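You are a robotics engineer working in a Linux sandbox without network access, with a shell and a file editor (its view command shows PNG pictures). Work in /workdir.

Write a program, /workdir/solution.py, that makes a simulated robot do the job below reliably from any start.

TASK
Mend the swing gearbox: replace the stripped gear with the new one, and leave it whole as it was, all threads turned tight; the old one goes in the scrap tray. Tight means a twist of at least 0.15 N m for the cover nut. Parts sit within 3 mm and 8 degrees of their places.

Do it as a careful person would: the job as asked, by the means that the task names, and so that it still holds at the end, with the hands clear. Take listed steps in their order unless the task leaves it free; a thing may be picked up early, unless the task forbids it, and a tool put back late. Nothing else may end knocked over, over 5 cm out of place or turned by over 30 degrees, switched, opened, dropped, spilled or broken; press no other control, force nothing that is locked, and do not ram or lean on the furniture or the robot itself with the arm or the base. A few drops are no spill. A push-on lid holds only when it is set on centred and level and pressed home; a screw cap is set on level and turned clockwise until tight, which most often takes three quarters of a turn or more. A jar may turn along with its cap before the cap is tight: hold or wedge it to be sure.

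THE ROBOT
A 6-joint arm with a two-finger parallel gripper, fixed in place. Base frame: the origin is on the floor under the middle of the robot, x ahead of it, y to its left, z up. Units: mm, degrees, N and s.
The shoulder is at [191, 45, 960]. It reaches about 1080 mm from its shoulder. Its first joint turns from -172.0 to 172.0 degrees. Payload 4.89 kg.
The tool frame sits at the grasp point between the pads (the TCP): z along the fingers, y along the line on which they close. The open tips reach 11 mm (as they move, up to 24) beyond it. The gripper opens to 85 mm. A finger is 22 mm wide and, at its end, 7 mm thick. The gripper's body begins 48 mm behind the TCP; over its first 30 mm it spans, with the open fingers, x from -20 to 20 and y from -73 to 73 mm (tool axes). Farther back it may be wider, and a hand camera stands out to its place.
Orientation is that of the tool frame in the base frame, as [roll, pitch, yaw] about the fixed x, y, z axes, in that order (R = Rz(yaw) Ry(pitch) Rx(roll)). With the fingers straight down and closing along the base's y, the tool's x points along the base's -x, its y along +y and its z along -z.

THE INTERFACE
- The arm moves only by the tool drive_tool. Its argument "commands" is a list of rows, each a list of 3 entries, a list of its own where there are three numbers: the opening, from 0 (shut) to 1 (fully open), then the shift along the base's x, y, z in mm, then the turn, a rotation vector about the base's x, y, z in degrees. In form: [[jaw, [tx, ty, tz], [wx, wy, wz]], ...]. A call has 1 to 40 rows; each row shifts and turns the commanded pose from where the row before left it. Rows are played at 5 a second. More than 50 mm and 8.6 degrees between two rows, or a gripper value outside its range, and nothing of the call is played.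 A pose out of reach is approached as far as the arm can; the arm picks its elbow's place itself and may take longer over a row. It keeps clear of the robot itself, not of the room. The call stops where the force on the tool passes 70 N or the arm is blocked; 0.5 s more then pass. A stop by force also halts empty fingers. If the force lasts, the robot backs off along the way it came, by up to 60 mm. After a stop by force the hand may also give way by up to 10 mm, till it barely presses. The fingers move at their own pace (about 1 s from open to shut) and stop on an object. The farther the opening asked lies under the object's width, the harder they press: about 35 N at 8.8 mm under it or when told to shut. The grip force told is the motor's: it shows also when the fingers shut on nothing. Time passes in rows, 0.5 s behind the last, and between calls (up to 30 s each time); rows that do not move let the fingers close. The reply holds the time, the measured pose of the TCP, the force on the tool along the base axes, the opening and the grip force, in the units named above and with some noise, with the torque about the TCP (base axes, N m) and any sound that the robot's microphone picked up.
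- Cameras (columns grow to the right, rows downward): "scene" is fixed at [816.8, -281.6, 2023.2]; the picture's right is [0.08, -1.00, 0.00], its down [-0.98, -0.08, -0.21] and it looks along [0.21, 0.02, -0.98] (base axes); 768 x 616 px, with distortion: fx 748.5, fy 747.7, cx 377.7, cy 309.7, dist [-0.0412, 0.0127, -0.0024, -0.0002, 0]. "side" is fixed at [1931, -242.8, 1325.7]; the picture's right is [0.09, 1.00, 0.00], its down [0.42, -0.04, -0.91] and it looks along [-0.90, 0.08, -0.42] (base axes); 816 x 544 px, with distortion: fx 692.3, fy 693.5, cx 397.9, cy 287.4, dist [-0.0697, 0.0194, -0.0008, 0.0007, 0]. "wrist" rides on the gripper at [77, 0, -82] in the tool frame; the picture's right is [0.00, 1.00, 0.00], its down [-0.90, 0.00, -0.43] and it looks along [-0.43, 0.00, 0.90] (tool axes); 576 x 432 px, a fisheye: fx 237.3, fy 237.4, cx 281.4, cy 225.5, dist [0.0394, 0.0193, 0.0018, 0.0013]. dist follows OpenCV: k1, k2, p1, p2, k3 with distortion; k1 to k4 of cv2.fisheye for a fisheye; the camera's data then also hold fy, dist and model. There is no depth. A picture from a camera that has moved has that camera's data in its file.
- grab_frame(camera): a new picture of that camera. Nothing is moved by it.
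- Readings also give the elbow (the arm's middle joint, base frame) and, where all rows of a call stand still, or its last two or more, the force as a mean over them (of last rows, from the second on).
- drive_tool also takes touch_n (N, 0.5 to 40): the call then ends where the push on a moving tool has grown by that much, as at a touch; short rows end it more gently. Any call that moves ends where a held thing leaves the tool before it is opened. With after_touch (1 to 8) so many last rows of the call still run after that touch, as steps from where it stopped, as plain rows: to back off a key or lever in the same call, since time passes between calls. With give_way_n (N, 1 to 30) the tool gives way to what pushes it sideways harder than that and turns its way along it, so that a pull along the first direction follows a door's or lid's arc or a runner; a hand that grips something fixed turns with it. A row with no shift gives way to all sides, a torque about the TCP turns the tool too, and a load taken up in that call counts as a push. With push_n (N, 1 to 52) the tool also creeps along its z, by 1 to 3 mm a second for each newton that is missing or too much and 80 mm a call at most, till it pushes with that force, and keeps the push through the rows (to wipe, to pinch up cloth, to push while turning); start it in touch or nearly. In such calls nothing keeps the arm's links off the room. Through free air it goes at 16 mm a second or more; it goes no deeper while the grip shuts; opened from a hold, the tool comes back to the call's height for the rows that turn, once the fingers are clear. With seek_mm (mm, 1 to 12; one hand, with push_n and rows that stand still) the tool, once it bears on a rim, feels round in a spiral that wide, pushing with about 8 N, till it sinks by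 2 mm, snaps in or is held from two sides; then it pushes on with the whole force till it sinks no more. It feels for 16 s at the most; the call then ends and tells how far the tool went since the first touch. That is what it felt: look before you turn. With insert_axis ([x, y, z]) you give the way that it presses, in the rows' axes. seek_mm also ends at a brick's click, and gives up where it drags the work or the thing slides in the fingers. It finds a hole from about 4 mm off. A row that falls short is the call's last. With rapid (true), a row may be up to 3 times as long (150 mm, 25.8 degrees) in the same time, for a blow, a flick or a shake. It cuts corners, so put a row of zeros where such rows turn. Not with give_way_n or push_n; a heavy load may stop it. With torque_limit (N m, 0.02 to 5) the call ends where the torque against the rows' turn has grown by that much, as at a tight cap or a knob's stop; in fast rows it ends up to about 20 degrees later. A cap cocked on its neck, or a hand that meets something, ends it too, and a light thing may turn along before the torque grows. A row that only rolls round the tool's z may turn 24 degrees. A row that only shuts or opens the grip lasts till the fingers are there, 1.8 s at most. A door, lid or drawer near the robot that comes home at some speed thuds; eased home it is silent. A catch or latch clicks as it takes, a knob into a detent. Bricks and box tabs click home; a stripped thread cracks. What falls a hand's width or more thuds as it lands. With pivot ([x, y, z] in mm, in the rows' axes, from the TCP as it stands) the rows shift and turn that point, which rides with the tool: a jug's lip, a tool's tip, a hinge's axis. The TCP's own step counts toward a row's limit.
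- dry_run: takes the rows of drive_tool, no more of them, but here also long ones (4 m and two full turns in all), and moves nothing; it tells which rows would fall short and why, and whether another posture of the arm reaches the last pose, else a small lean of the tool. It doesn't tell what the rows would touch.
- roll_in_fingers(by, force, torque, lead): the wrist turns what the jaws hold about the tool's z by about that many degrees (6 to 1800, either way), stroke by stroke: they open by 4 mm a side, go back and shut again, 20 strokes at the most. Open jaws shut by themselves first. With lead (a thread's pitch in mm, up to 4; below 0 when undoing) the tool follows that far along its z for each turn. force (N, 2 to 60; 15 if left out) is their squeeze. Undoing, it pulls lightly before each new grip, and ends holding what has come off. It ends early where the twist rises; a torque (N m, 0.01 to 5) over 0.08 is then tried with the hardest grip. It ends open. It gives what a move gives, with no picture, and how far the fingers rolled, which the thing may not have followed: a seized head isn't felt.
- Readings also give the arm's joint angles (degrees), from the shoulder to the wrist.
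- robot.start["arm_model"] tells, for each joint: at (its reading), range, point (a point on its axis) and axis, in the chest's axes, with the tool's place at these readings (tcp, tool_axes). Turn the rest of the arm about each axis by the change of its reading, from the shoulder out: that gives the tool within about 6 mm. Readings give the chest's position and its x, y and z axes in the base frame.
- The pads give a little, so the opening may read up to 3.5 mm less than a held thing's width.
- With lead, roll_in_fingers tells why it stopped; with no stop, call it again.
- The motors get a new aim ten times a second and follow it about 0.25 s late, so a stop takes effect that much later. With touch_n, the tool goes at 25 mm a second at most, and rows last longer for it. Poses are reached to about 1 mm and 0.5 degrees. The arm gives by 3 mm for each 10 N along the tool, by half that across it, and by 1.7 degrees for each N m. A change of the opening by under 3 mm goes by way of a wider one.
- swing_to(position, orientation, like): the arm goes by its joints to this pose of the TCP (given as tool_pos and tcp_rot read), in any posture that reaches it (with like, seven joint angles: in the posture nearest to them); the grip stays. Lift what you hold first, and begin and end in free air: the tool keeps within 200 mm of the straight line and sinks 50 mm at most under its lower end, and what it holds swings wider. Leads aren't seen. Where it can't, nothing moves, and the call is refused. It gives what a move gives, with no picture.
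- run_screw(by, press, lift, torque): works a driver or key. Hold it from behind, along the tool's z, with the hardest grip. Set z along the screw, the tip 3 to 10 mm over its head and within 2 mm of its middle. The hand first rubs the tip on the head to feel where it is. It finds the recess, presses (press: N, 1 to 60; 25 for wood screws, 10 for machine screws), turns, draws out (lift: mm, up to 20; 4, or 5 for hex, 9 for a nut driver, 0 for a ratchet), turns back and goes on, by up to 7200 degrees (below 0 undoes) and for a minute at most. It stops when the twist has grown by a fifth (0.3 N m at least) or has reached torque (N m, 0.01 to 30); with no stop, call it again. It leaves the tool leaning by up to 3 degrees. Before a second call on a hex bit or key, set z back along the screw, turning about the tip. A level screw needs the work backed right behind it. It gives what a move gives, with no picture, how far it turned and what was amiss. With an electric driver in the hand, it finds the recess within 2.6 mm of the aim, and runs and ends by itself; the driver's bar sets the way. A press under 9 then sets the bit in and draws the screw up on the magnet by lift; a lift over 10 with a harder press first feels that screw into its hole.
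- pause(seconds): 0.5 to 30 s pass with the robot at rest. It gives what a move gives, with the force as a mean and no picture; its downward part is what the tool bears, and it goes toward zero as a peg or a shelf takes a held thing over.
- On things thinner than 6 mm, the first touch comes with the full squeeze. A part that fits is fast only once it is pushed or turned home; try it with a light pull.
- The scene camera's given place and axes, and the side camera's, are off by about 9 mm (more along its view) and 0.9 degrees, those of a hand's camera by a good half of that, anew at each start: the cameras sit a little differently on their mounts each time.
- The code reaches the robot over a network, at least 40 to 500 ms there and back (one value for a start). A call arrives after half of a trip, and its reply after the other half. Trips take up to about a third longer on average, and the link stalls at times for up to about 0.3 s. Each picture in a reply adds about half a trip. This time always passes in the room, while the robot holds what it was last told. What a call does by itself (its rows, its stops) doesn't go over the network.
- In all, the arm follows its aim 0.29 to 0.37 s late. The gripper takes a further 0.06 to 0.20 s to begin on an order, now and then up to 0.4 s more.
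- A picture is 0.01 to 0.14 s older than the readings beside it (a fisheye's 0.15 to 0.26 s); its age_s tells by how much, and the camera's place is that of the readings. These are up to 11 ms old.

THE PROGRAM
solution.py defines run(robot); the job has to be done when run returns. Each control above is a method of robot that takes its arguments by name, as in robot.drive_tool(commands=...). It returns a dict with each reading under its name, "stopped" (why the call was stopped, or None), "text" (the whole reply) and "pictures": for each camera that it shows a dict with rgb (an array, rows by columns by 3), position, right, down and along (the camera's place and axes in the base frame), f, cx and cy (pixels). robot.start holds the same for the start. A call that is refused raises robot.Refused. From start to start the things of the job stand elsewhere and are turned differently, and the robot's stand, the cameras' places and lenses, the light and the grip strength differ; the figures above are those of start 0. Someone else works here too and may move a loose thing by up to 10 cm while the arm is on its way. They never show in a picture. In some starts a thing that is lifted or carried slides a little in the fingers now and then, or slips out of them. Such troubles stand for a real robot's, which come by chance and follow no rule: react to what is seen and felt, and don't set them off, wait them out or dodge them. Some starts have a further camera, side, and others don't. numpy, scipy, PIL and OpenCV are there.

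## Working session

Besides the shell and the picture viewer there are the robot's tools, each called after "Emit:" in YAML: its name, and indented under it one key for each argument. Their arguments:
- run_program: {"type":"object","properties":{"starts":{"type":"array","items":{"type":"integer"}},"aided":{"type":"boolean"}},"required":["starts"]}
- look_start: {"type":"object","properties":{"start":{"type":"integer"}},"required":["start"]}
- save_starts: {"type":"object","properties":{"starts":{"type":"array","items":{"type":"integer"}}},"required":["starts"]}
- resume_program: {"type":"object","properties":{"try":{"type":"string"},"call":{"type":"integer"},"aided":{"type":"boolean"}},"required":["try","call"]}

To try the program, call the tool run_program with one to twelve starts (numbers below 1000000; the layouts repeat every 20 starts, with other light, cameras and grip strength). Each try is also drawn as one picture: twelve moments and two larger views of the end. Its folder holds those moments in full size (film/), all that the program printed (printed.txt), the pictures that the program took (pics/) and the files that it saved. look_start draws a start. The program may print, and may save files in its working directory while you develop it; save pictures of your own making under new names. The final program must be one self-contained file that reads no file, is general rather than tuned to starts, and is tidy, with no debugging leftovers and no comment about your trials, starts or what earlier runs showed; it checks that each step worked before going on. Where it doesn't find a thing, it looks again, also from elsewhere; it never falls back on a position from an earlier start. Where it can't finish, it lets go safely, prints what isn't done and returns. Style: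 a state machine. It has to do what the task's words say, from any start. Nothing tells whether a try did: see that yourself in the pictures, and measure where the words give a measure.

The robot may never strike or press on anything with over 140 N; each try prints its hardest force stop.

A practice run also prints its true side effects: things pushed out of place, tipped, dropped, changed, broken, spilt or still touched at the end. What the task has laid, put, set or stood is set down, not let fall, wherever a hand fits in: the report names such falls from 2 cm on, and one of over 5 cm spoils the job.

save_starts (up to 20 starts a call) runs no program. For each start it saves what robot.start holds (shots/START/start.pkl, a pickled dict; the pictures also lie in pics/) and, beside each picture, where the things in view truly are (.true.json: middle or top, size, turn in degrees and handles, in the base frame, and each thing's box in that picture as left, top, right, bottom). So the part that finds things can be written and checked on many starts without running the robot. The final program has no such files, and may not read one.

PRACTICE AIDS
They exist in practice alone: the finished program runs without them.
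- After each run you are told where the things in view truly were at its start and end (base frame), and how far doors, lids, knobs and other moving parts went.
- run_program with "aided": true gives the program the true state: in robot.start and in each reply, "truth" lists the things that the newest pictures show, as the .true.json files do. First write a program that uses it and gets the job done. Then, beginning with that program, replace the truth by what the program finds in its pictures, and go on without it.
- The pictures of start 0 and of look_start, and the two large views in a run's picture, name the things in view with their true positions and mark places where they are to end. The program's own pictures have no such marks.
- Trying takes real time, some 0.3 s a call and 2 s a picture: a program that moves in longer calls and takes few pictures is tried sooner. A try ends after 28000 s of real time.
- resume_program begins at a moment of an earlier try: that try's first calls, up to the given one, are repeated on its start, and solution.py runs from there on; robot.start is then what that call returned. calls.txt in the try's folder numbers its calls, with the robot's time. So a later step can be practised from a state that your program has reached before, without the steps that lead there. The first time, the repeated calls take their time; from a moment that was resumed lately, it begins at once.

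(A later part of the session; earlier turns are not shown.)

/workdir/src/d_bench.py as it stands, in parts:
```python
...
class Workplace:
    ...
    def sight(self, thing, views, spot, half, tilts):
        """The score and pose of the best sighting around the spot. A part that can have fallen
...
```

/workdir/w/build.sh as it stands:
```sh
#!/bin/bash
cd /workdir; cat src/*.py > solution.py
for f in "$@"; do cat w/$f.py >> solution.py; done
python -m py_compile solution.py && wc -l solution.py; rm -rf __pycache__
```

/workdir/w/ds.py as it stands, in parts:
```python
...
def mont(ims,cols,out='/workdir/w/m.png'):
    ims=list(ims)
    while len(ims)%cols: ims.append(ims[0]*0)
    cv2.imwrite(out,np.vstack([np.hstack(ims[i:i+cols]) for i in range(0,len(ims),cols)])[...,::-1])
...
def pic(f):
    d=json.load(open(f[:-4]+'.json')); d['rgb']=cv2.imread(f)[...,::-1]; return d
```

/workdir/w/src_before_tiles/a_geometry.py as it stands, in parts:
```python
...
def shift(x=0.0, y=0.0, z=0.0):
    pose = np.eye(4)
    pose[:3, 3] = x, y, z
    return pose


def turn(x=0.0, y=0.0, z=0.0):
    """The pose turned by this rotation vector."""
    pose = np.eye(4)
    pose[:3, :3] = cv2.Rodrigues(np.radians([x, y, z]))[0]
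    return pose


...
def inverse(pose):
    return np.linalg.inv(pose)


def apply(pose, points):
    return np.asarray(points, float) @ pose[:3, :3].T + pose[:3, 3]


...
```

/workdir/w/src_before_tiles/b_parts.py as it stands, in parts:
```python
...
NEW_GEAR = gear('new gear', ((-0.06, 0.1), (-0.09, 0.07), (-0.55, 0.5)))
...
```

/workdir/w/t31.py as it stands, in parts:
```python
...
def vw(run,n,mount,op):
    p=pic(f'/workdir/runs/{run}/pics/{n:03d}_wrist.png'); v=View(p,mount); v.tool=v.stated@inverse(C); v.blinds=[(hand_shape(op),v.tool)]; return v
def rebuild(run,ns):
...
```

Emit:
run_program:
  starts: [319,320,327,328,329,330]
  aided: true

```text
start 319: the program ran to its end; ended at 1564 s after 554 calls; force stops 0; side effects: none; picture: runs/056_start319/film.png
truly, at the start (base frame, mm): new gear middle [809.0, -106.0, 774.0], turned 32.0 degrees; gearbox cover middle [722.0, -35.0, 828.0], turned 45.0 degrees; cover nut middle [752.0, -5.0, 837.0], turned 45.0 degrees; swing knob middle [703.0, -54.0, 855.0], turned 45.0 degrees; scrap top [806.0, 45.0, 764.0], turned -48.0 degrees; insulating tape middle [495.0, 43.0, 769.0], turned -135.0 degrees
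truly, at the end (base frame, mm): new gear middle [722.0, -35.0, 818.0], turned 32.0 degrees; gearbox cover middle [722.0, -34.0, 828.0], turned 45.0 degrees; cover nut middle [752.0, -5.0, 837.0], turned 177.0 degrees; swing knob middle [702.0, -54.0, 855.0], turned 45.0 degrees; stripped gear middle [806.0, 45.0, 778.0], turned 45.0 degrees; scrap top [806.0, 45.0, 764.0], turned -48.0 degrees; wire brush middle [704.0, 117.0, 780.0], turned -138.0 degrees; scrap tray middle [806.0, 45.0, 771.0], turned -48.0 degrees; insulating tape middle [495.0, 43.0, 769.0], turned -135.0 degrees; paint brush middle [686.0, 191.0, 768.0], turned -127.0 degrees; woven basket middle [514.0, 228.0, 809.0], turned -135.0 degrees
truly, parts that move: tare key slides from 0 (shut) to 2 (open) mm: -0 at the start, -0 to -0 on the way, -0 at the end; turn counter turns from 0 (shut) to 360 (open) degrees: 0 at the start, 0 to 0 on the way, 0 at the end
The cover nut slipped.
The cover nut slipped.
The clutch spindle slipped.
The gearbox is mended.
time 1563.8 cpu 307 pics 171 calls 554

start 320: the program ran to its end; ended at 1124 s after 388 calls; force stops 0; side effects: none; picture: runs/056_start320/film.png
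truly, at the start (base frame, mm): new gear middle [804.0, -397.0, 774.0], turned -167.0 degrees; clutch spindle middle [809.0, -231.0, 829.0], turned 45.0 degrees; gearbox cover middle [828.0, -212.0, 828.0], turned 45.0 degrees; cover nut middle [858.0, -182.0, 837.0], turned 45.0 degrees; swing knob middle [809.0, -231.0, 855.0], turned 45.0 degrees; scrap top [932.0, -127.0, 764.0], turned 118.0 degrees; woven basket middle [620.0, 52.0, 809.0], turned -135.0 degrees; cream fan top cover middle [403.0, 75.0, 817.0], turned -65.0 degrees; cream fan stator middle [403.0, 75.0, 837.0], turned -65.0 degrees; cream fan bottom cover middle [403.0, 75.0, 778.0], turned -65.0 degrees; insulating tape middle [601.0, -134.0, 769.0], turned -135.0 degrees; wire brush middle [810.0, -60.0, 780.0], turned -138.0 degrees; paint brush middle [792.0, 14.0, 768.0], turned -127.0 degrees; steel bush middle [506.0, 258.0, 770.0], turned -135.0 degrees
truly, at the end (base frame, mm): new gear middle [828.0, -211.0, 818.0], turned -166.0 degrees; clutch spindle middle [809.0, -231.0, 829.0], turned -150.0 degrees; gearbox cover middle [828.0, -212.0, 828.0], turned 45.0 degrees; cover nut middle [858.0, -182.0, 837.0], turned -40.0 degrees; swing knob middle [809.0, -231.0, 855.0], turned 45.0 degrees; stripped gear middle [938.0, -122.0, 778.0], turned 48.0 degrees; scrap top [932.0, -127.0, 764.0], turned 118.0 degrees; wire brush middle [810.0, -60.0, 780.0], turned -138.0 degrees; scrap tray middle [932.0, -127.0, 771.0], turned 118.0 degrees; insulating tape middle [601.0, -134.0, 769.0], turned -135.0 degrees; paint brush middle [792.0, 14.0, 768.0], turned -127.0 degrees; woven basket middle [620.0, 52.0, 809.0], turned -135.0 degrees
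truly, parts that move: tare key slides from 0 (shut) to 2 (open) mm: -0 at the start, -0 to -0 on the way, -0 at the end
The cover nut slipped.
The clutch spindle slipped.
The clutch spindle cannot stand there.
The clutch spindle cannot stand there.
The cover is not seen where it was.
The gearbox is mended.
time 1123.6 cpu 138 pics 111 calls 388

start 327: the program ran to its end; ended at 1088 s after 391 calls; force stops 0; side effects: none; picture: runs/056_start327/film.png
truly, at the start (base frame, mm): new gear middle [843.0, -148.0, 774.0], turned -19.0 degrees; clutch spindle middle [703.0, -125.0, 829.0], turned 45.0 degrees; gearbox cover middle [722.0, -106.0, 828.0], turned 45.0 degrees; cover nut middle [752.0, -76.0, 837.0], turned 45.0 degrees; swing knob middle [703.0, -125.0, 855.0], turned 45.0 degrees; scrap top [846.0, -16.0, 764.0], turned 48.0 degrees; insulating tape middle [495.0, -28.0, 769.0], turned -135.0 degrees
truly, at the end (base frame, mm): new gear middle [722.0, -105.0, 818.0], turned -20.0 degrees; clutch spindle middle [703.0, -124.0, 829.0], turned 125.0 degrees; gearbox cover middle [722.0, -105.0, 828.0], turned 45.0 degrees; cover nut middle [752.0, -76.0, 837.0], turned 81.0 degrees; swing knob middle [703.0, -124.0, 855.0], turned 45.0 degrees; stripped gear middle [847.0, -15.0, 778.0], turned 45.0 degrees; scrap top [846.0, -16.0, 764.0], turned 48.0 degrees; wire brush middle [704.0, 46.0, 780.0], turned -138.0 degrees; scrap tray middle [846.0, -16.0, 771.0], turned 48.0 degrees; insulating tape middle [495.0, -28.0, 769.0], turned -135.0 degrees; paint brush middle [686.0, 120.0, 768.0], turned -127.0 degrees; woven basket middle [514.0, 158.0, 809.0], turned -135.0 degrees
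truly, parts that move: tare key slides from 0 (shut) to 2 (open) mm: -0 at the start, -0 to -0 on the way, -0 at the end
The cover nut slipped.
The clutch spindle slipped.
The cover is not seen where it was.
The gearbox is mended.
time 1088.2 cpu 119 pics 107 calls 391

start 328: the program ran to its end; ended at 951 s after 333 calls; force stops 0; side effects: none; picture: runs/056_start328/film.png
truly, at the start (base frame, mm): new gear middle [740.0, 243.0, 774.0], turned -168.0 degrees; clutch spindle middle [635.0, 358.0, 829.0], turned 90.0 degrees; gearbox cover middle [635.0, 385.0, 828.0], turned 90.0 degrees; cover nut middle [635.0, 428.0, 837.0], turned 90.0 degrees; swing knob middle [635.0, 358.0, 855.0], turned 90.0 degrees; scrap top [660.0, 537.0, 764.0], turned 93.0 degrees; woven basket middle [302.0, 425.0, 809.0], turned -90.0 degrees; cream fan top cover middle [132.0, 288.0, 817.0], turned -20.0 degrees; cream fan stator middle [132.0, 288.0, 837.0], turned -20.0 degrees; insulating tape middle [420.0, 280.0, 769.0], turned -90.0 degrees; paint brush middle [450.0, 520.0, 768.0], turned -82.0 degrees; cream fan bottom cover middle [132.0, 288.0, 778.0], turned -20.0 degrees; steel mesh middle [280.0, 600.0, 762.0], turned -90.0 degrees; wire brush middle [515.0, 480.0, 780.0], turned -93.0 degrees; winding wire spool middle [136.0, 609.0, 787.0], turned -90.0 degrees; steel bush middle [76.0, 490.0, 770.0], turned -90.0 degrees
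truly, at the end (base frame, mm): new gear middle [635.0, 386.0, 818.0], turned 150.0 degrees; clutch spindle middle [635.0, 358.0, 829.0], turned 80.0 degrees; gearbox cover middle [635.0, 385.0, 828.0], turned 90.0 degrees; cover nut middle [635.0, 428.0, 837.0], turned 37.0 degrees; swing knob middle [635.0, 358.0, 855.0], turned 90.0 degrees; stripped gear middle [660.0, 537.0, 778.0], turned -60.0 degrees; scrap top [660.0, 537.0, 764.0], turned 93.0 degrees; wire brush middle [515.0, 480.0, 780.0], turned -93.0 degrees; scrap tray middle [660.0, 537.0, 771.0], turned 93.0 degrees; insulating tape middle [420.0, 280.0, 769.0], turned -90.0 degrees; paint brush middle [450.0, 520.0, 768.0], turned -82.0 degrees; woven basket middle [302.0, 425.0, 809.0], turned -90.0 degrees
truly, parts that move: tare key slides from 0 (shut) to 2 (open) mm: -0 at the start, -0 to -0 on the way, -0 at the end
The cover nut slipped.
The stripped gear slipped.
The gearbox is mended.
time 950.8 cpu 71 pics 87 calls 333

start 329: the program ran to its end; ended at 1292 s after 450 calls; force stops 0; side effects: none; picture: runs/056_start329/film.png
truly, at the start (base frame, mm): new gear middle [809.0, -317.0, 774.0], turned -150.0 degrees; gearbox cover middle [757.0, -212.0, 828.0], turned 45.0 degrees; cover nut middle [787.0, -182.0, 837.0], turned 45.0 degrees; swing knob middle [738.0, -231.0, 855.0], turned 45.0 degrees; scrap top [849.0, -115.0, 764.0], turned -146.0 degrees; insulating tape middle [530.0, -134.0, 769.0], turned -135.0 degrees
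truly, at the end (base frame, mm): new gear middle [758.0, -211.0, 818.0], turned -143.0 degrees; gearbox cover middle [757.0, -212.0, 828.0], turned 45.0 degrees; cover nut middle [787.0, -182.0, 837.0], turned -99.0 degrees; swing knob middle [738.0, -231.0, 855.0], turned 56.0 degrees; stripped gear middle [850.0, -114.0, 778.0], turned 45.0 degrees; scrap top [849.0, -115.0, 764.0], turned -146.0 degrees; wire brush middle [739.0, -60.0, 780.0], turned -138.0 degrees; scrap tray middle [849.0, -115.0, 771.0], turned -146.0 degrees; insulating tape middle [530.0, -134.0, 769.0], turned -135.0 degrees; paint brush middle [721.0, 14.0, 768.0], turned -127.0 degrees; woven basket middle [549.0, 52.0, 809.0], turned -135.0 degrees
truly, parts that move: tare key slides from 0 (shut) to 2 (open) mm: -0 at the start, -0 to -0 on the way, -0 at the end
The cover nut slipped.
The clutch spindle slipped.
The clutch spindle is not seen where it was.
The clutch spindle slipped.
The cover is not seen where it was.
The gearbox is mended.
time 1291.8 cpu 212 pics 133 calls 450

start 330: the program ran to its end; ended at 1055 s after 348 calls; force stops 0; side effects: none; picture: runs/056_start330/film.png
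truly, at the start (base frame, mm): new gear middle [784.0, -296.0, 774.0], turned -168.0 degrees; gearbox cover middle [792.0, -106.0, 828.0], turned 45.0 degrees; cover nut middle [822.0, -76.0, 837.0], turned 45.0 degrees; swing knob middle [773.0, -125.0, 855.0], turned 45.0 degrees; scrap top [884.0, -165.0, 764.0], turned 140.0 degrees; cream fan top cover middle [368.0, 181.0, 817.0], turned -65.0 degrees; woven basket middle [585.0, 158.0, 809.0], turned -135.0 degrees; cream fan stator middle [368.0, 181.0, 837.0], turned -65.0 degrees; cream fan bottom cover middle [368.0, 181.0, 778.0], turned -65.0 degrees; insulating tape middle [566.0, -28.0, 769.0], turned -135.0 degrees; steel bush middle [471.0, 364.0, 770.0], turned -135.0 degrees; winding wire spool middle [597.0, 406.0, 787.0], turned -135.0 degrees; steel mesh middle [693.0, 297.0, 762.0], turned -135.0 degrees; paint brush middle [757.0, 120.0, 768.0], turned -127.0 degrees; wire brush middle [774.0, 46.0, 780.0], turned -138.0 degrees
truly, at the end (base frame, mm): new gear middle [793.0, -105.0, 818.0], turned -154.0 degrees; gearbox cover middle [792.0, -105.0, 828.0], turned 45.0 degrees; cover nut middle [822.0, -76.0, 837.0], turned -129.0 degrees; swing knob middle [773.0, -125.0, 855.0], turned 44.0 degrees; stripped gear middle [883.0, -165.0, 778.0], turned 45.0 degrees; scrap top [884.0, -165.0, 764.0], turned 140.0 degrees; scrap tray middle [884.0, -165.0, 771.0], turned 140.0 degrees; wire brush middle [773.0, 47.0, 780.0], turned -140.0 degrees; insulating tape middle [566.0, -28.0, 769.0], turned -135.0 degrees; paint brush middle [757.0, 120.0, 768.0], turned -127.0 degrees; woven basket middle [585.0, 158.0, 809.0], turned -135.0 degrees
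truly, parts that move: tare key slides from 0 (shut) to 2 (open) mm: -0 at the start, -0 to -0 on the way, -0 at the end; top drawer slides from 0 (shut) to 340 (open) mm: 12 at the start, 12 to 12 on the way, 12 at the end
The cover nut slipped.
The clutch spindle slipped.
The clutch spindle cannot stand there.
The gearbox is mended.
time 1054.5 cpu 93 pics 91 calls 348
```

```bash
cd /workdir; w/build.sh; python -m pyflakes solution.py 2>&1 | head; grep -n -i "open(\|pickle\|truth\|_dev\|harness\|start [0-9]\|debug\|TODO" solution.py; awk 'length>130' solution.py | wc -l; head -22 solution.py; ls runs | grep -c "start4[0-9][0-9]$"
```

```text
1565 solution.py
python3.13: No module named pyflakes
0
"""Mends the swing gearbox: takes it apart, swaps the stripped gear and rebuilds it.

Units are mm, degrees and N. A pose is a 4 x 4 matrix in the base frame. A part's own frame
lies in the middle of its foot, z up. The gearbox's frame lies on the bench under the knob,
with x towards the cover nut.
"""
import contextlib
import functools
import itertools
from dataclasses import dataclass

import cv2
import numpy as np
from scipy.optimize import least_squares
from scipy.spatial.transform import Rotation

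UP = np.array([0.0, 0.0, 1.0])
CAMERA = 77, 0, -82             # the hand camera's place in the tool frame


# ---------------------------------------------------------------- geometry

0
```

Emit:
run_program:
  starts: [403,411,412,414,415,416,417,418,419,420,425,428]

```text
start 403: the program ran to its end; ended at 780 s after 244 calls; force stops 0; side effects: none; picture: runs/057_start403/film.png
truly, at the start (base frame, mm): new gear middle [346.0, -638.0, 774.0], turned 161.0 degrees; gearbox cover middle [386.0, -535.0, 828.0], turned 0.0 degrees; cover nut middle [428.0, -535.0, 837.0], turned 0.0 degrees; swing knob middle [359.0, -535.0, 855.0], turned 0.0 degrees; scrap top [537.0, -560.0, 764.0], turned 3.0 degrees; wire brush middle [480.0, -415.0, 780.0], turned 177.0 degrees; paint brush middle [520.0, -350.0, 768.0], turned -172.0 degrees; woven basket middle [425.0, -202.0, 809.0], turned 180.0 degrees; scrap tray middle [537.0, -560.0, 771.0], turned 3.0 degrees; insulating tape middle [280.0, -320.0, 769.0], turned 180.0 degrees; steel mesh middle [600.0, -180.0, 762.0], turned 180.0 degrees; fan canopy middle [717.0, -265.0, 785.0], turned -180.0 degrees; tare key middle [792.0, -396.0, 781.0], slid to -0.0 (shut 0.0, open 2.0)
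truly, at the end (base frame, mm): new gear middle [386.0, -535.0, 818.0], turned 160.0 degrees; gearbox cover middle [385.0, -535.0, 828.0], turned 0.0 degrees; cover nut middle [428.0, -535.0, 837.0], turned -39.0 degrees; swing knob middle [359.0, -535.0, 855.0], turned 0.0 degrees; stripped gear middle [538.0, -559.0, 778.0], turned 0.0 degrees; scrap top [537.0, -560.0, 764.0], turned 3.0 degrees; wire brush middle [480.0, -415.0, 780.0], turned 177.0 degrees; scrap tray middle [537.0, -560.0, 771.0], turned 3.0 degrees; insulating tape middle [280.0, -320.0, 769.0], turned 180.0 degrees; paint brush middle [520.0, -350.0, 768.0], turned -172.0 degrees; woven basket middle [425.0, -202.0, 809.0], turned 180.0 degrees
truly, parts that move: tare key slides from 0 (shut) to 2 (open) mm: -0 at the start, -0 to -0 on the way, -0 at the end
The knob is on the bench.
The cover nut is on the bench.
The cover is on the bench.
The clutch spindle is on the bench.
The stripped gear is in the scrap tray.
The new gear is at its seat.
The clutch spindle is at its seat.
The cover is at its seat.
The cover nut is at its seat.
The knob is at its seat.
The gearbox is mended.

start 411: the program ran to its end; ended at 839 s after 296 calls; force stops 0; side effects: none; picture: runs/057_start411/film.png
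truly, at the start (base frame, mm): new gear middle [589.0, 510.0, 774.0], turned 92.0 degrees; gearbox cover middle [635.0, 386.0, 828.0], turned 90.0 degrees; cover nut middle [635.0, 428.0, 837.0], turned 90.0 degrees; swing knob middle [635.0, 358.0, 855.0], turned 90.0 degrees; scrap top [711.0, 490.0, 764.0], turned -56.0 degrees; insulating tape middle [420.0, 280.0, 769.0], turned -90.0 degrees
truly, at the end (base frame, mm): new gear middle [635.0, 386.0, 818.0], turned 92.0 degrees; gearbox cover middle [635.0, 385.0, 828.0], turned 90.0 degrees; cover nut middle [635.0, 428.0, 837.0], turned 104.0 degrees; swing knob middle [635.0, 359.0, 855.0], turned 64.0 degrees; stripped gear middle [711.0, 492.0, 778.0], turned 90.0 degrees; scrap top [711.0, 490.0, 764.0], turned -56.0 degrees; wire brush middle [515.0, 480.0, 780.0], turned -93.0 degrees; scrap tray middle [711.0, 490.0, 771.0], turned -56.0 degrees; insulating tape middle [420.0, 280.0, 769.0], turned -90.0 degrees; paint brush middle [450.0, 520.0, 768.0], turned -82.0 degrees; woven basket middle [302.0, 425.0, 809.0], turned -90.0 degrees
truly, parts that move: tare key slides from 0 (shut) to 2 (open) mm: -0 at the start, -0 to -0 on the way, -0 at the end
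The knob is on the bench.
The cover nut is on the bench.
The cover is on the bench.
The clutch spindle is on the bench.
The stripped gear is in the scrap tray.
The new gear is at its seat.
The clutch spindle is at its seat.
The cover is at its seat.
The cover nut slipped.
The cover nut is at its seat.
The knob slipped.
The knob is at its seat.
The gearbox is mended.

start 412: the program ran to its end; ended at 741 s after 255 calls; force stops 0; side effects: none; picture: runs/057_start412/film.png
truly, at the start (base frame, mm): new gear middle [710.0, 384.0, 774.0], turned 34.0 degrees; clutch spindle middle [585.0, 358.0, 829.0], turned 90.0 degrees; gearbox cover middle [585.0, 385.0, 828.0], turned 90.0 degrees; cover nut middle [585.0, 428.0, 837.0], turned 90.0 degrees; swing knob middle [585.0, 358.0, 855.0], turned 90.0 degrees; scrap top [610.0, 537.0, 764.0], turned 93.0 degrees
truly, at the end (base frame, mm): new gear middle [585.0, 387.0, 818.0], turned 33.0 degrees; gearbox cover middle [585.0, 385.0, 828.0], turned 90.0 degrees; cover nut middle [585.0, 428.0, 837.0], turned 72.0 degrees; swing knob middle [585.0, 358.0, 855.0], turned 90.0 degrees; stripped gear middle [610.0, 538.0, 778.0], turned 90.0 degrees; scrap top [610.0, 537.0, 764.0], turned 93.0 degrees; wire brush middle [465.0, 480.0, 780.0], turned -93.0 degrees; scrap tray middle [610.0, 537.0, 771.0], turned 93.0 degrees; insulating tape middle [370.0, 280.0, 769.0], turned -90.0 degrees; paint brush middle [400.0, 520.0, 768.0], turned -82.0 degrees; woven basket middle [252.0, 425.0, 809.0], turned -90.0 degrees
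truly, parts that move: tare key slides from 0 (shut) to 2 (open) mm: -0 at the start, -0 to -0 on the way, -0 at the end
The knob is on the bench.
The cover nut is on the bench.
The cover is on the bench.
The clutch spindle is on the bench.
The stripped gear is in the scrap tray.
The new gear is at its seat.
The clutch spindle is at its seat.
The cover is at its seat.
The cover nut is at its seat.
The knob is at its seat.
The gearbox is mended.

start 414: the program ran to its end; ended at 733 s after 241 calls; force stops 0; side effects: none; picture: runs/057_start414/film.png
truly, at the start (base frame, mm): new gear middle [795.0, -117.0, 774.0], turned -170.0 degrees; clutch spindle middle [703.0, -54.0, 829.0], turned 45.0 degrees; gearbox cover middle [722.0, -35.0, 828.0], turned 45.0 degrees; cover nut middle [752.0, -5.0, 837.0], turned 45.0 degrees; swing knob middle [703.0, -54.0, 855.0], turned 45.0 degrees; scrap top [846.0, 54.0, 764.0], turned 48.0 degrees; woven basket middle [514.0, 228.0, 809.0], turned -135.0 degrees; cream fan top cover middle [297.0, 252.0, 817.0], turned -65.0 degrees; cream fan stator middle [297.0, 252.0, 837.0], turned -65.0 degrees; steel mesh middle [622.0, 368.0, 762.0], turned -135.0 degrees; cream fan bottom cover middle [297.0, 252.0, 778.0], turned -65.0 degrees; winding wire spool middle [527.0, 476.0, 787.0], turned -135.0 degrees; bunch of burnt copper wire middle [702.0, 513.0, 879.0], turned -135.0 degrees; steel bush middle [400.0, 434.0, 770.0], turned -135.0 degrees; paint brush middle [686.0, 191.0, 768.0], turned -127.0 degrees; bunch of burnt copper wire middle [676.0, 540.0, 879.0], turned 135.0 degrees
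truly, at the end (base frame, mm): new gear middle [723.0, -34.0, 818.0], turned -170.0 degrees; clutch spindle middle [702.0, -54.0, 829.0], turned 45.0 degrees; gearbox cover middle [722.0, -35.0, 828.0], turned 45.0 degrees; cover nut middle [752.0, -5.0, 837.0], turned -1.0 degrees; swing knob middle [702.0, -54.0, 855.0], turned 45.0 degrees; stripped gear middle [848.0, 56.0, 778.0], turned 45.0 degrees; scrap top [846.0, 54.0, 764.0], turned 48.0 degrees; wire brush middle [704.0, 117.0, 780.0], turned -138.0 degrees; scrap tray middle [846.0, 54.0, 771.0], turned 48.0 degrees; insulating tape middle [495.0, 42.0, 769.0], turned -135.0 degrees; paint brush middle [686.0, 191.0, 768.0], turned -127.0 degrees; woven basket middle [514.0, 228.0, 809.0], turned -135.0 degrees
truly, parts that move: tare key slides from 0 (shut) to 2 (open) mm: -0 at the start, -0 to -0 on the way, -0 at the end
The knob is on the bench.
The cover nut is on the bench.
The cover is on the bench.
The clutch spindle is on the bench.
The stripped gear is in the scrap tray.
The new gear is at its seat.
The clutch spindle is at its seat.
The cover is at its seat.
The cover nut is at its seat.
The knob is at its seat.
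The gearbox is mended.

start 415: the program ran to its end; ended at 762 s after 271 calls; force stops 0; side effects: none; picture: runs/057_start415/film.png
truly, at the start (base frame, mm): new gear middle [894.0, -224.0, 774.0], turned 123.0 degrees; gearbox cover middle [863.0, -106.0, 828.0], turned 45.0 degrees; cover nut middle [893.0, -75.0, 837.0], turned 45.0 degrees; swing knob middle [844.0, -125.0, 855.0], turned 45.0 degrees; scrap top [988.0, -16.0, 764.0], turned 48.0 degrees
truly, at the end (base frame, mm): new gear middle [864.0, -105.0, 818.0], turned 123.0 degrees; gearbox cover middle [863.0, -106.0, 828.0], turned 45.0 degrees; cover nut middle [893.0, -75.0, 837.0], turned 32.0 degrees; swing knob middle [844.0, -124.0, 855.0], turned 44.0 degrees; stripped gear middle [990.0, -15.0, 778.0], turned 45.0 degrees; scrap top [991.0, -19.0, 764.0], turned 47.0 degrees; wire brush middle [841.0, 51.0, 780.0], turned -134.0 degrees; scrap tray middle [991.0, -19.0, 771.0], turned 47.0 degrees; insulating tape middle [636.0, -28.0, 769.0], turned -135.0 degrees; paint brush middle [827.0, 120.0, 768.0], turned -127.0 degrees; woven basket middle [655.0, 158.0, 809.0], turned -135.0 degrees
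truly, parts that move: tare key slides from 0 (shut) to 2 (open) mm: -0 at the start, -0 to -0 on the way, -0 at the end; turn counter turns from 0 (shut) to 360 (open) degrees: 0 at the start, 0 to 0 on the way, 0 at the end
The knob is on the bench.
The cover nut is on the bench.
The cover cannot stand there.
The cover is on the bench.
The clutch spindle is on the bench.
The stripped gear is in the scrap tray.
The new gear is at its seat.
The clutch spindle is at its seat.
The cover is at its seat.
The cover nut is at its seat.
The knob is at its seat.
The gearbox is mended.

start 416: the program ran to its end; ended at 787 s after 256 calls; force stops 0; side effects: none; picture: runs/057_start416/film.png
truly, at the start (base frame, mm): new gear middle [802.0, -308.0, 774.0], turned -145.0 degrees; gearbox cover middle [757.0, -212.0, 828.0], turned 45.0 degrees; cover nut middle [787.0, -182.0, 837.0], turned 45.0 degrees; swing knob middle [738.0, -231.0, 855.0], turned 45.0 degrees; scrap top [846.0, -111.0, 764.0], turned 43.0 degrees; insulating tape middle [530.0, -134.0, 769.0], turned -135.0 degrees
truly, at the end (base frame, mm): new gear middle [758.0, -211.0, 818.0], turned -103.0 degrees; gearbox cover middle [756.0, -212.0, 828.0], turned 45.0 degrees; cover nut middle [787.0, -182.0, 837.0], turned 0.0 degrees; swing knob middle [738.0, -230.0, 855.0], turned 51.0 degrees; stripped gear middle [847.0, -112.0, 778.0], turned 45.0 degrees; scrap top [846.0, -111.0, 764.0], turned 43.0 degrees; wire brush middle [739.0, -60.0, 780.0], turned -138.0 degrees; scrap tray middle [846.0, -111.0, 771.0], turned 43.0 degrees; insulating tape middle [530.0, -134.0, 769.0], turned -135.0 degrees; paint brush middle [721.0, 14.0, 768.0], turned -127.0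 degrees; woven basket middle [549.0, 52.0, 809.0], turned -135.0 degrees
truly, parts that move: tare key slides from 0 (shut) to 2 (open) mm: -0 at the start, -0 to -0 on the way, -0 at the end
The knob is on the bench.
The cover nut is on the bench.
The cover is on the bench.
The clutch spindle is on the bench.
The stripped gear is in the scrap tray.
The new gear is not seen where it was.
The new gear is at its seat.
The clutch spindle is at its seat.
The cover is at its seat.
The cover nut is at its seat.
The knob is at its seat.
The gearbox is mended.

start 417: the program ran to its end; ended at 837 s after 248 calls; force stops 0; side effects: none; picture: runs/057_start417/film.png
truly, at the start (base frame, mm): new gear middle [784.0, -213.0, 774.0], turned -108.0 degrees; gearbox cover middle [722.0, -106.0, 828.0], turned 45.0 degrees; cover nut middle [752.0, -76.0, 837.0], turned 45.0 degrees; swing knob middle [703.0, -125.0, 855.0], turned 45.0 degrees; scrap top [837.0, -112.0, 764.0], turned -116.0 degrees; woven basket middle [514.0, 158.0, 809.0], turned -135.0 degrees; paint brush middle [686.0, 120.0, 768.0], turned -127.0 degrees; wire brush middle [704.0, 46.0, 780.0], turned -138.0 degrees; steel mesh middle [622.0, 297.0, 762.0], turned -135.0 degrees; insulating tape middle [495.0, -28.0, 769.0], turned -135.0 degrees; cream fan top cover middle [297.0, 181.0, 817.0], turned -65.0 degrees; cream fan stator middle [297.0, 181.0, 837.0], turned -65.0 degrees; winding wire spool middle [527.0, 406.0, 787.0], turned -135.0 degrees; cream fan bottom cover middle [297.0, 181.0, 778.0], turned -65.0 degrees; bunch of burnt copper wire middle [702.0, 442.0, 879.0], turned -135.0 degrees; steel bush middle [400.0, 364.0, 770.0], turned -135.0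 degrees
truly, at the end (base frame, mm): new gear middle [722.0, -105.0, 818.0], turned -111.0 degrees; gearbox cover middle [722.0, -106.0, 828.0], turned 45.0 degrees; cover nut middle [752.0, -76.0, 837.0], turned 23.0 degrees; swing knob middle [703.0, -125.0, 855.0], turned 46.0 degrees; stripped gear middle [838.0, -111.0, 778.0], turned 45.0 degrees; scrap top [837.0, -112.0, 764.0], turned -116.0 degrees; wire brush middle [704.0, 46.0, 780.0], turned -138.0 degrees; scrap tray middle [837.0, -112.0, 771.0], turned -116.0 degrees; insulating tape middle [495.0, -28.0, 769.0], turned -135.0 degrees; paint brush middle [686.0, 120.0, 768.0], turned -127.0 degrees; woven basket middle [514.0, 158.0, 809.0], turned -135.0 degrees; gearbox leaflet middle [1030.0, 137.0, 892.0], turned 48.0 degrees
truly, parts that move: tare key slides from 0 (shut) to 2 (open) mm: -0 at the start, -0 to -0 on the way, -0 at the end; turn counter turns from 0 (shut) to 360 (open) degrees: 0 at the start, 0 to 0 on the way, 0 at the end; top drawer slides from 0 (shut) to 340 (open) mm: 12 at the start, 12 to 12 on the way, 12 at the end
The knob is on the bench.
The cover nut is on the bench.
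The cover is on the bench.
The clutch spindle is on the bench.
The stripped gear is in the scrap tray.
The new gear is at its seat.
The clutch spindle is at its seat.
The cover is at its seat.
The cover nut is at its seat.
The knob is at its seat.
The gearbox is mended.

start 418: the program ran to its end; ended at 763 s after 248 calls; force stops 0; side effects: none; picture: runs/057_start418/film.png
truly, at the start (base frame, mm): new gear middle [877.0, -223.0, 774.0], turned -131.0 degrees; gearbox cover middle [828.0, -141.0, 828.0], turned 45.0 degrees; cover nut middle [858.0, -111.0, 837.0], turned 45.0 degrees; swing knob middle [809.0, -160.0, 855.0], turned 45.0 degrees; scrap top [952.0, -51.0, 764.0], turned 48.0 degrees; insulating tape middle [601.0, -64.0, 769.0], turned -135.0 degrees; wire brush middle [810.0, 11.0, 780.0], turned -138.0 degrees; woven basket middle [620.0, 122.0, 809.0], turned -135.0 degrees; cream fan top cover middle [403.0, 146.0, 817.0], turned -65.0 degrees
truly, at the end (base frame, mm): new gear middle [828.0, -141.0, 818.0], turned -131.0 degrees; gearbox cover middle [828.0, -141.0, 828.0], turned 45.0 degrees; cover nut middle [858.0, -111.0, 837.0], turned 21.0 degrees; swing knob middle [809.0, -160.0, 855.0], turned 44.0 degrees; stripped gear middle [953.0, -50.0, 778.0], turned 45.0 degrees; scrap top [952.0, -51.0, 764.0], turned 48.0 degrees; wire brush middle [810.0, 11.0, 780.0], turned -138.0 degrees; scrap tray middle [952.0, -51.0, 771.0], turned 48.0 degrees; insulating tape middle [601.0, -64.0, 769.0], turned -135.0 degrees; paint brush middle [792.0, 85.0, 768.0], turned -127.0 degrees; woven basket middle [620.0, 122.0, 809.0], turned -135.0 degrees
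truly, parts that move: tare key slides from 0 (shut) to 2 (open) mm: -0 at the start, -0 to -0 on the way, -0 at the end
The knob is on the bench.
The cover nut is on the bench.
The cover is on the bench.
The clutch spindle is on the bench.
The stripped gear is in the scrap tray.
The new gear is at its seat.
The clutch spindle is at its seat.
The cover is at its seat.
The cover nut is at its seat.
The knob is at its seat.
The gearbox is mended.

start 419: the program ran to its end; ended at 748 s after 244 calls; force stops 0; side effects: none; picture: runs/057_start419/film.png
truly, at the start (base frame, mm): new gear middle [809.0, -106.0, 774.0], turned 32.0 degrees; gearbox cover middle [722.0, -35.0, 828.0], turned 45.0 degrees; cover nut middle [752.0, -5.0, 837.0], turned 45.0 degrees; swing knob middle [703.0, -54.0, 855.0], turned 45.0 degrees; scrap top [806.0, 45.0, 764.0], turned -48.0 degrees; woven basket middle [514.0, 228.0, 809.0], turned -135.0 degrees; wire brush middle [704.0, 117.0, 780.0], turned -138.0 degrees; insulating tape middle [495.0, 43.0, 769.0], turned -135.0 degrees; paint brush middle [686.0, 191.0, 768.0], turned -127.0 degrees; cream fan top cover middle [297.0, 252.0, 817.0], turned -65.0 degrees; cream fan stator middle [297.0, 252.0, 837.0], turned -65.0 degrees
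truly, at the end (base frame, mm): new gear middle [722.0, -34.0, 818.0], turned 31.0 degrees; gearbox cover middle [722.0, -35.0, 828.0], turned 45.0 degrees; cover nut middle [752.0, -5.0, 837.0], turned 31.0 degrees; swing knob middle [703.0, -54.0, 855.0], turned 45.0 degrees; stripped gear middle [806.0, 45.0, 778.0], turned 45.0 degrees; scrap top [806.0, 45.0, 764.0], turned -48.0 degrees; wire brush middle [704.0, 117.0, 780.0], turned -138.0 degrees; scrap tray middle [806.0, 45.0, 771.0], turned -48.0 degrees; insulating tape middle [495.0, 43.0, 769.0], turned -135.0 degrees; paint brush middle [686.0, 191.0, 768.0], turned -127.0 degrees; woven basket middle [514.0, 228.0, 809.0], turned -135.0 degrees
truly, parts that move: tare key slides from 0 (shut) to 2 (open) mm: -0 at the start, -0 to -0 on the way, -0 at the end
The knob is on the bench.
The cover nut is on the bench.
The cover is on the bench.
The clutch spindle is on the bench.
The stripped gear is in the scrap tray.
The new gear is at its seat.
The clutch spindle is at its seat.
The cover is at its seat.
The cover nut is at its seat.
The knob is at its seat.
The gearbox is mended.

start 420: the program ran to its end; ended at 822 s after 252 calls; force stops 0; side effects: none; picture: runs/057_start420/film.png
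truly, at the start (base frame, mm): new gear middle [804.0, -397.0, 774.0], turned -167.0 degrees; gearbox cover middle [828.0, -212.0, 828.0], turned 45.0 degrees; cover nut middle [858.0, -182.0, 837.0], turned 45.0 degrees; swing knob middle [809.0, -231.0, 855.0], turned 45.0 degrees; scrap top [932.0, -127.0, 764.0], turned 118.0 degrees; cream fan top cover middle [403.0, 75.0, 817.0], turned -65.0 degrees; cream fan stator middle [403.0, 75.0, 837.0], turned -65.0 degrees; steel bush middle [506.0, 258.0, 770.0], turned -135.0 degrees; cream fan bottom cover middle [403.0, 75.0, 778.0], turned -65.0 degrees; winding wire spool middle [633.0, 300.0, 787.0], turned -135.0 degrees; woven basket middle [620.0, 52.0, 809.0], turned -135.0 degrees; bunch of burnt copper wire middle [782.0, 363.0, 879.0], turned 135.0 degrees
truly, at the end (base frame, mm): new gear middle [828.0, -211.0, 818.0], turned -166.0 degrees; gearbox cover middle [828.0, -212.0, 828.0], turned 45.0 degrees; cover nut middle [858.0, -182.0, 837.0], turned 4.0 degrees; swing knob middle [809.0, -231.0, 855.0], turned 45.0 degrees; stripped gear middle [933.0, -128.0, 778.0], turned 45.0 degrees; scrap top [932.0, -127.0, 764.0], turned 118.0 degrees; wire brush middle [810.0, -60.0, 780.0], turned -138.0 degrees; scrap tray middle [932.0, -127.0, 771.0], turned 118.0 degrees; insulating tape middle [601.0, -134.0, 769.0], turned -135.0 degrees; paint brush middle [792.0, 14.0, 768.0], turned -127.0 degrees; woven basket middle [620.0, 52.0, 809.0], turned -135.0 degrees
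truly, parts that move: tare key slides from 0 (shut) to 2 (open) mm: -0 at the start, -0 to -0 on the way, -0 at the end
The knob is on the bench.
The cover nut is on the bench.
The cover is on the bench.
The clutch spindle is on the bench.
The stripped gear is in the scrap tray.
The new gear is at its seat.
The clutch spindle is at its seat.
The cover is at its seat.
The cover nut is at its seat.
The knob is at its seat.
The gearbox is mended.

start 425: the program ran to its end; ended at 758 s after 242 calls; force stops 0; side effects: none; picture: runs/057_start425/film.png
truly, at the start (base frame, mm): new gear middle [775.0, -346.0, 774.0], turned 84.0 degrees; gearbox cover middle [757.0, -212.0, 828.0], turned 45.0 degrees; cover nut middle [787.0, -182.0, 837.0], turned 45.0 degrees; swing knob middle [738.0, -231.0, 855.0], turned 45.0 degrees; scrap top [882.0, -122.0, 764.0], turned 48.0 degrees; insulating tape middle [530.0, -134.0, 769.0], turned -135.0 degrees; wire brush middle [739.0, -60.0, 780.0], turned -138.0 degrees
truly, at the end (base frame, mm): new gear middle [758.0, -211.0, 818.0], turned 113.0 degrees; gearbox cover middle [757.0, -212.0, 828.0], turned 45.0 degrees; cover nut middle [787.0, -182.0, 837.0], turned 117.0 degrees; swing knob middle [738.0, -231.0, 855.0], turned 45.0 degrees; stripped gear middle [882.0, -122.0, 778.0], turned 45.0 degrees; scrap top [882.0, -122.0, 764.0], turned 48.0 degrees; wire brush middle [739.0, -60.0, 780.0], turned -138.0 degrees; scrap tray middle [882.0, -122.0, 771.0], turned 48.0 degrees; insulating tape middle [530.0, -134.0, 769.0], turned -135.0 degrees; paint brush middle [721.0, 14.0, 768.0], turned -127.0 degrees; woven basket middle [549.0, 52.0, 809.0], turned -135.0 degrees
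truly, parts that move: tare key slides from 0 (shut) to 2 (open) mm: -0 at the start, -0 to -0 on the way, -0 at the end; top drawer slides from 0 (shut) to 340 (open) mm: 12 at the start, 12 to 12 on the way, 12 at the end
The knob is on the bench.
The cover nut is on the bench.
The cover is on the bench.
The clutch spindle is on the bench.
The stripped gear is in the scrap tray.
The new gear is at its seat.
The clutch spindle is at its seat.
The cover is at its seat.
The cover nut is at its seat.
The knob is at its seat.
The gearbox is mended.

start 428: the program ran to its end; ended at 1078 s after 379 calls; force stops 0; side effects: none; picture: runs/057_start428/film.png
truly, at the start (base frame, mm): new gear middle [740.0, 243.0, 774.0], turned -168.0 degrees; gearbox cover middle [635.0, 385.0, 828.0], turned 90.0 degrees; cover nut middle [635.0, 428.0, 837.0], turned 90.0 degrees; swing knob middle [635.0, 358.0, 855.0], turned 90.0 degrees; scrap top [660.0, 537.0, 764.0], turned 93.0 degrees; woven basket middle [302.0, 425.0, 809.0], turned -90.0 degrees; paint brush middle [450.0, 520.0, 768.0], turned -82.0 degrees; wire brush middle [515.0, 480.0, 780.0], turned -93.0 degrees; steel mesh middle [280.0, 600.0, 762.0], turned -90.0 degrees; insulating tape middle [420.0, 280.0, 769.0], turned -90.0 degrees; bunch of burnt copper wire middle [234.0, 759.0, 879.0], turned -90.0 degrees; fan canopy middle [365.0, 717.0, 785.0], turned -90.0 degrees; cream fan top cover middle [132.0, 288.0, 817.0], turned -20.0 degrees; bunch of burnt copper wire middle [196.0, 759.0, 879.0], turned 180.0 degrees; winding wire spool middle [136.0, 609.0, 787.0], turned -90.0 degrees; turn counter middle [259.0, 758.0, 827.0], turned to 0.0 degrees (shut 0.0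, open 360.0)
truly, at the end (base frame, mm): new gear middle [635.0, 386.0, 818.0], turned 148.0 degrees; gearbox cover middle [635.0, 385.0, 828.0], turned 90.0 degrees; cover nut middle [635.0, 428.0, 837.0], turned -152.0 degrees; swing knob middle [635.0, 359.0, 855.0], turned 89.0 degrees; stripped gear middle [660.0, 539.0, 778.0], turned 90.0 degrees; scrap top [660.0, 537.0, 764.0], turned 93.0 degrees; wire brush middle [515.0, 480.0, 780.0], turned -93.0 degrees; scrap tray middle [660.0, 537.0, 771.0], turned 93.0 degrees; insulating tape middle [420.0, 280.0, 769.0], turned -90.0 degrees; paint brush middle [450.0, 520.0, 768.0], turned -82.0 degrees; woven basket middle [302.0, 425.0, 809.0], turned -90.0 degrees
truly, parts that move: turn counter turns from 0 (shut) to 360 (open) degrees: 0 at the start, 0 to 0 on the way, 0 at the end; tare key slides from 0 (shut) to 2 (open) mm: -0 at the start, -0 to -0 on the way, -0 at the end
The knob is on the bench.
The cover nut is on the bench.
The cover slipped.
The cover is on the bench.
The clutch spindle is on the bench.
The stripped gear is in the scrap tray.
The new gear is at its seat.
The clutch spindle is at its seat.
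The cover is at its seat.
The cover nut is not seen where it was.
The cover nut slipped.
The cover nut slipped.
The cover nut is at its seat.
The knob is at its seat.
The gearbox is mended.
```

```bash
cd /workdir/w; cat > t36.py <<'E'
from t31 import *
run='057_start415'; G=shift(844,-125,760)@turn(z=45)
fs=sorted(glob.glob(f'/workdir/runs/{run}/pics/*_wrist.png')); ims=[]
for f in fs[9:]:
    v=vw(run,int(f[-13:-10]),np.zeros(6),40); p=apply(inverse(G),v.tool[:3,3])
    im=cv2.resize(v.rgb,(256,192),interpolation=cv2.INTER_AREA); cv2.putText(im,f[-13:-10]+' %d %d %d'%tuple(p),(3,14),0,.5,(255,0,255),2); ims.append(im)
print(len(ims)); mont(ims[11:36],5)
E
python t36.py
```

```text
64
```

View /workdir/w/m.png

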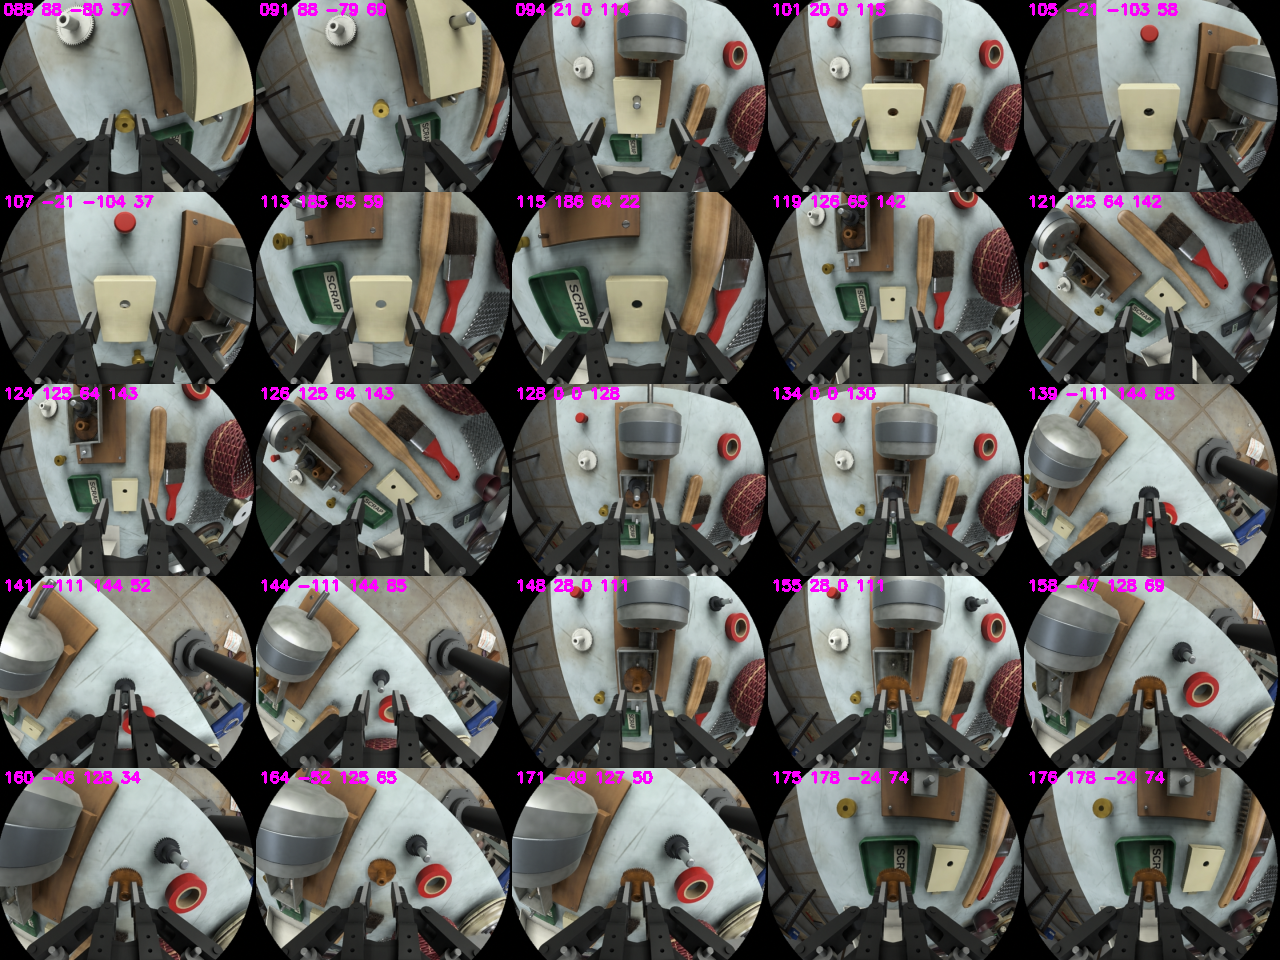

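```bash
cd /workdir/w; cat > t37.py <<'E'
from t31 import *
run='057_start415'
ns=[int(f[-13:-10]) for f in sorted(glob.glob(f'/workdir/runs/{run}/pics/*_wrist.png'))][1:10]; print(ns)
w=rebuild(run,ns); V=[vw(run,n,w.arm.mount,85) for n in ns[1:]]; Gx=w.gearbox
for first in 0,3,6:
    s,p=w.sight(NEW_GEAR,V[first:]+V[:first],apply(Gx,(30,0,0)),250,[0]); print(first,s,apply(inverse(Gx),p[:3,3]))
ims=[cv2.resize(v.rgb,(320,240),interpolation=cv2.INTER_AREA) for v in V[:2]+V[-1:]]
for f in sorted(glob.glob(f'/workdir/runs/{run}/pics/*_wrist.png'))[10:15]: ims.append(cv2.resize(pic(f)['rgb'],(320,240),interpolation=cv2.INTER_AREA))
mont(ims,4)
E
python t37.py
```

```text
[4, 6, 8, 11, 13, 16, 18, 21, 23]
scrap tray 0.838173097404068 [989.11 -15.02 759.31]
new gear 0.8567970359724706 [ 894.06 -224.06  759.31]
0 0.8567970359724706 [ -34.99 -105.73    0.  ]
3 0.8572759076058829 [ -34.99 -105.74    0.  ]
6 0.8569244928307764 [ -34.99 -105.73    0.  ]
```

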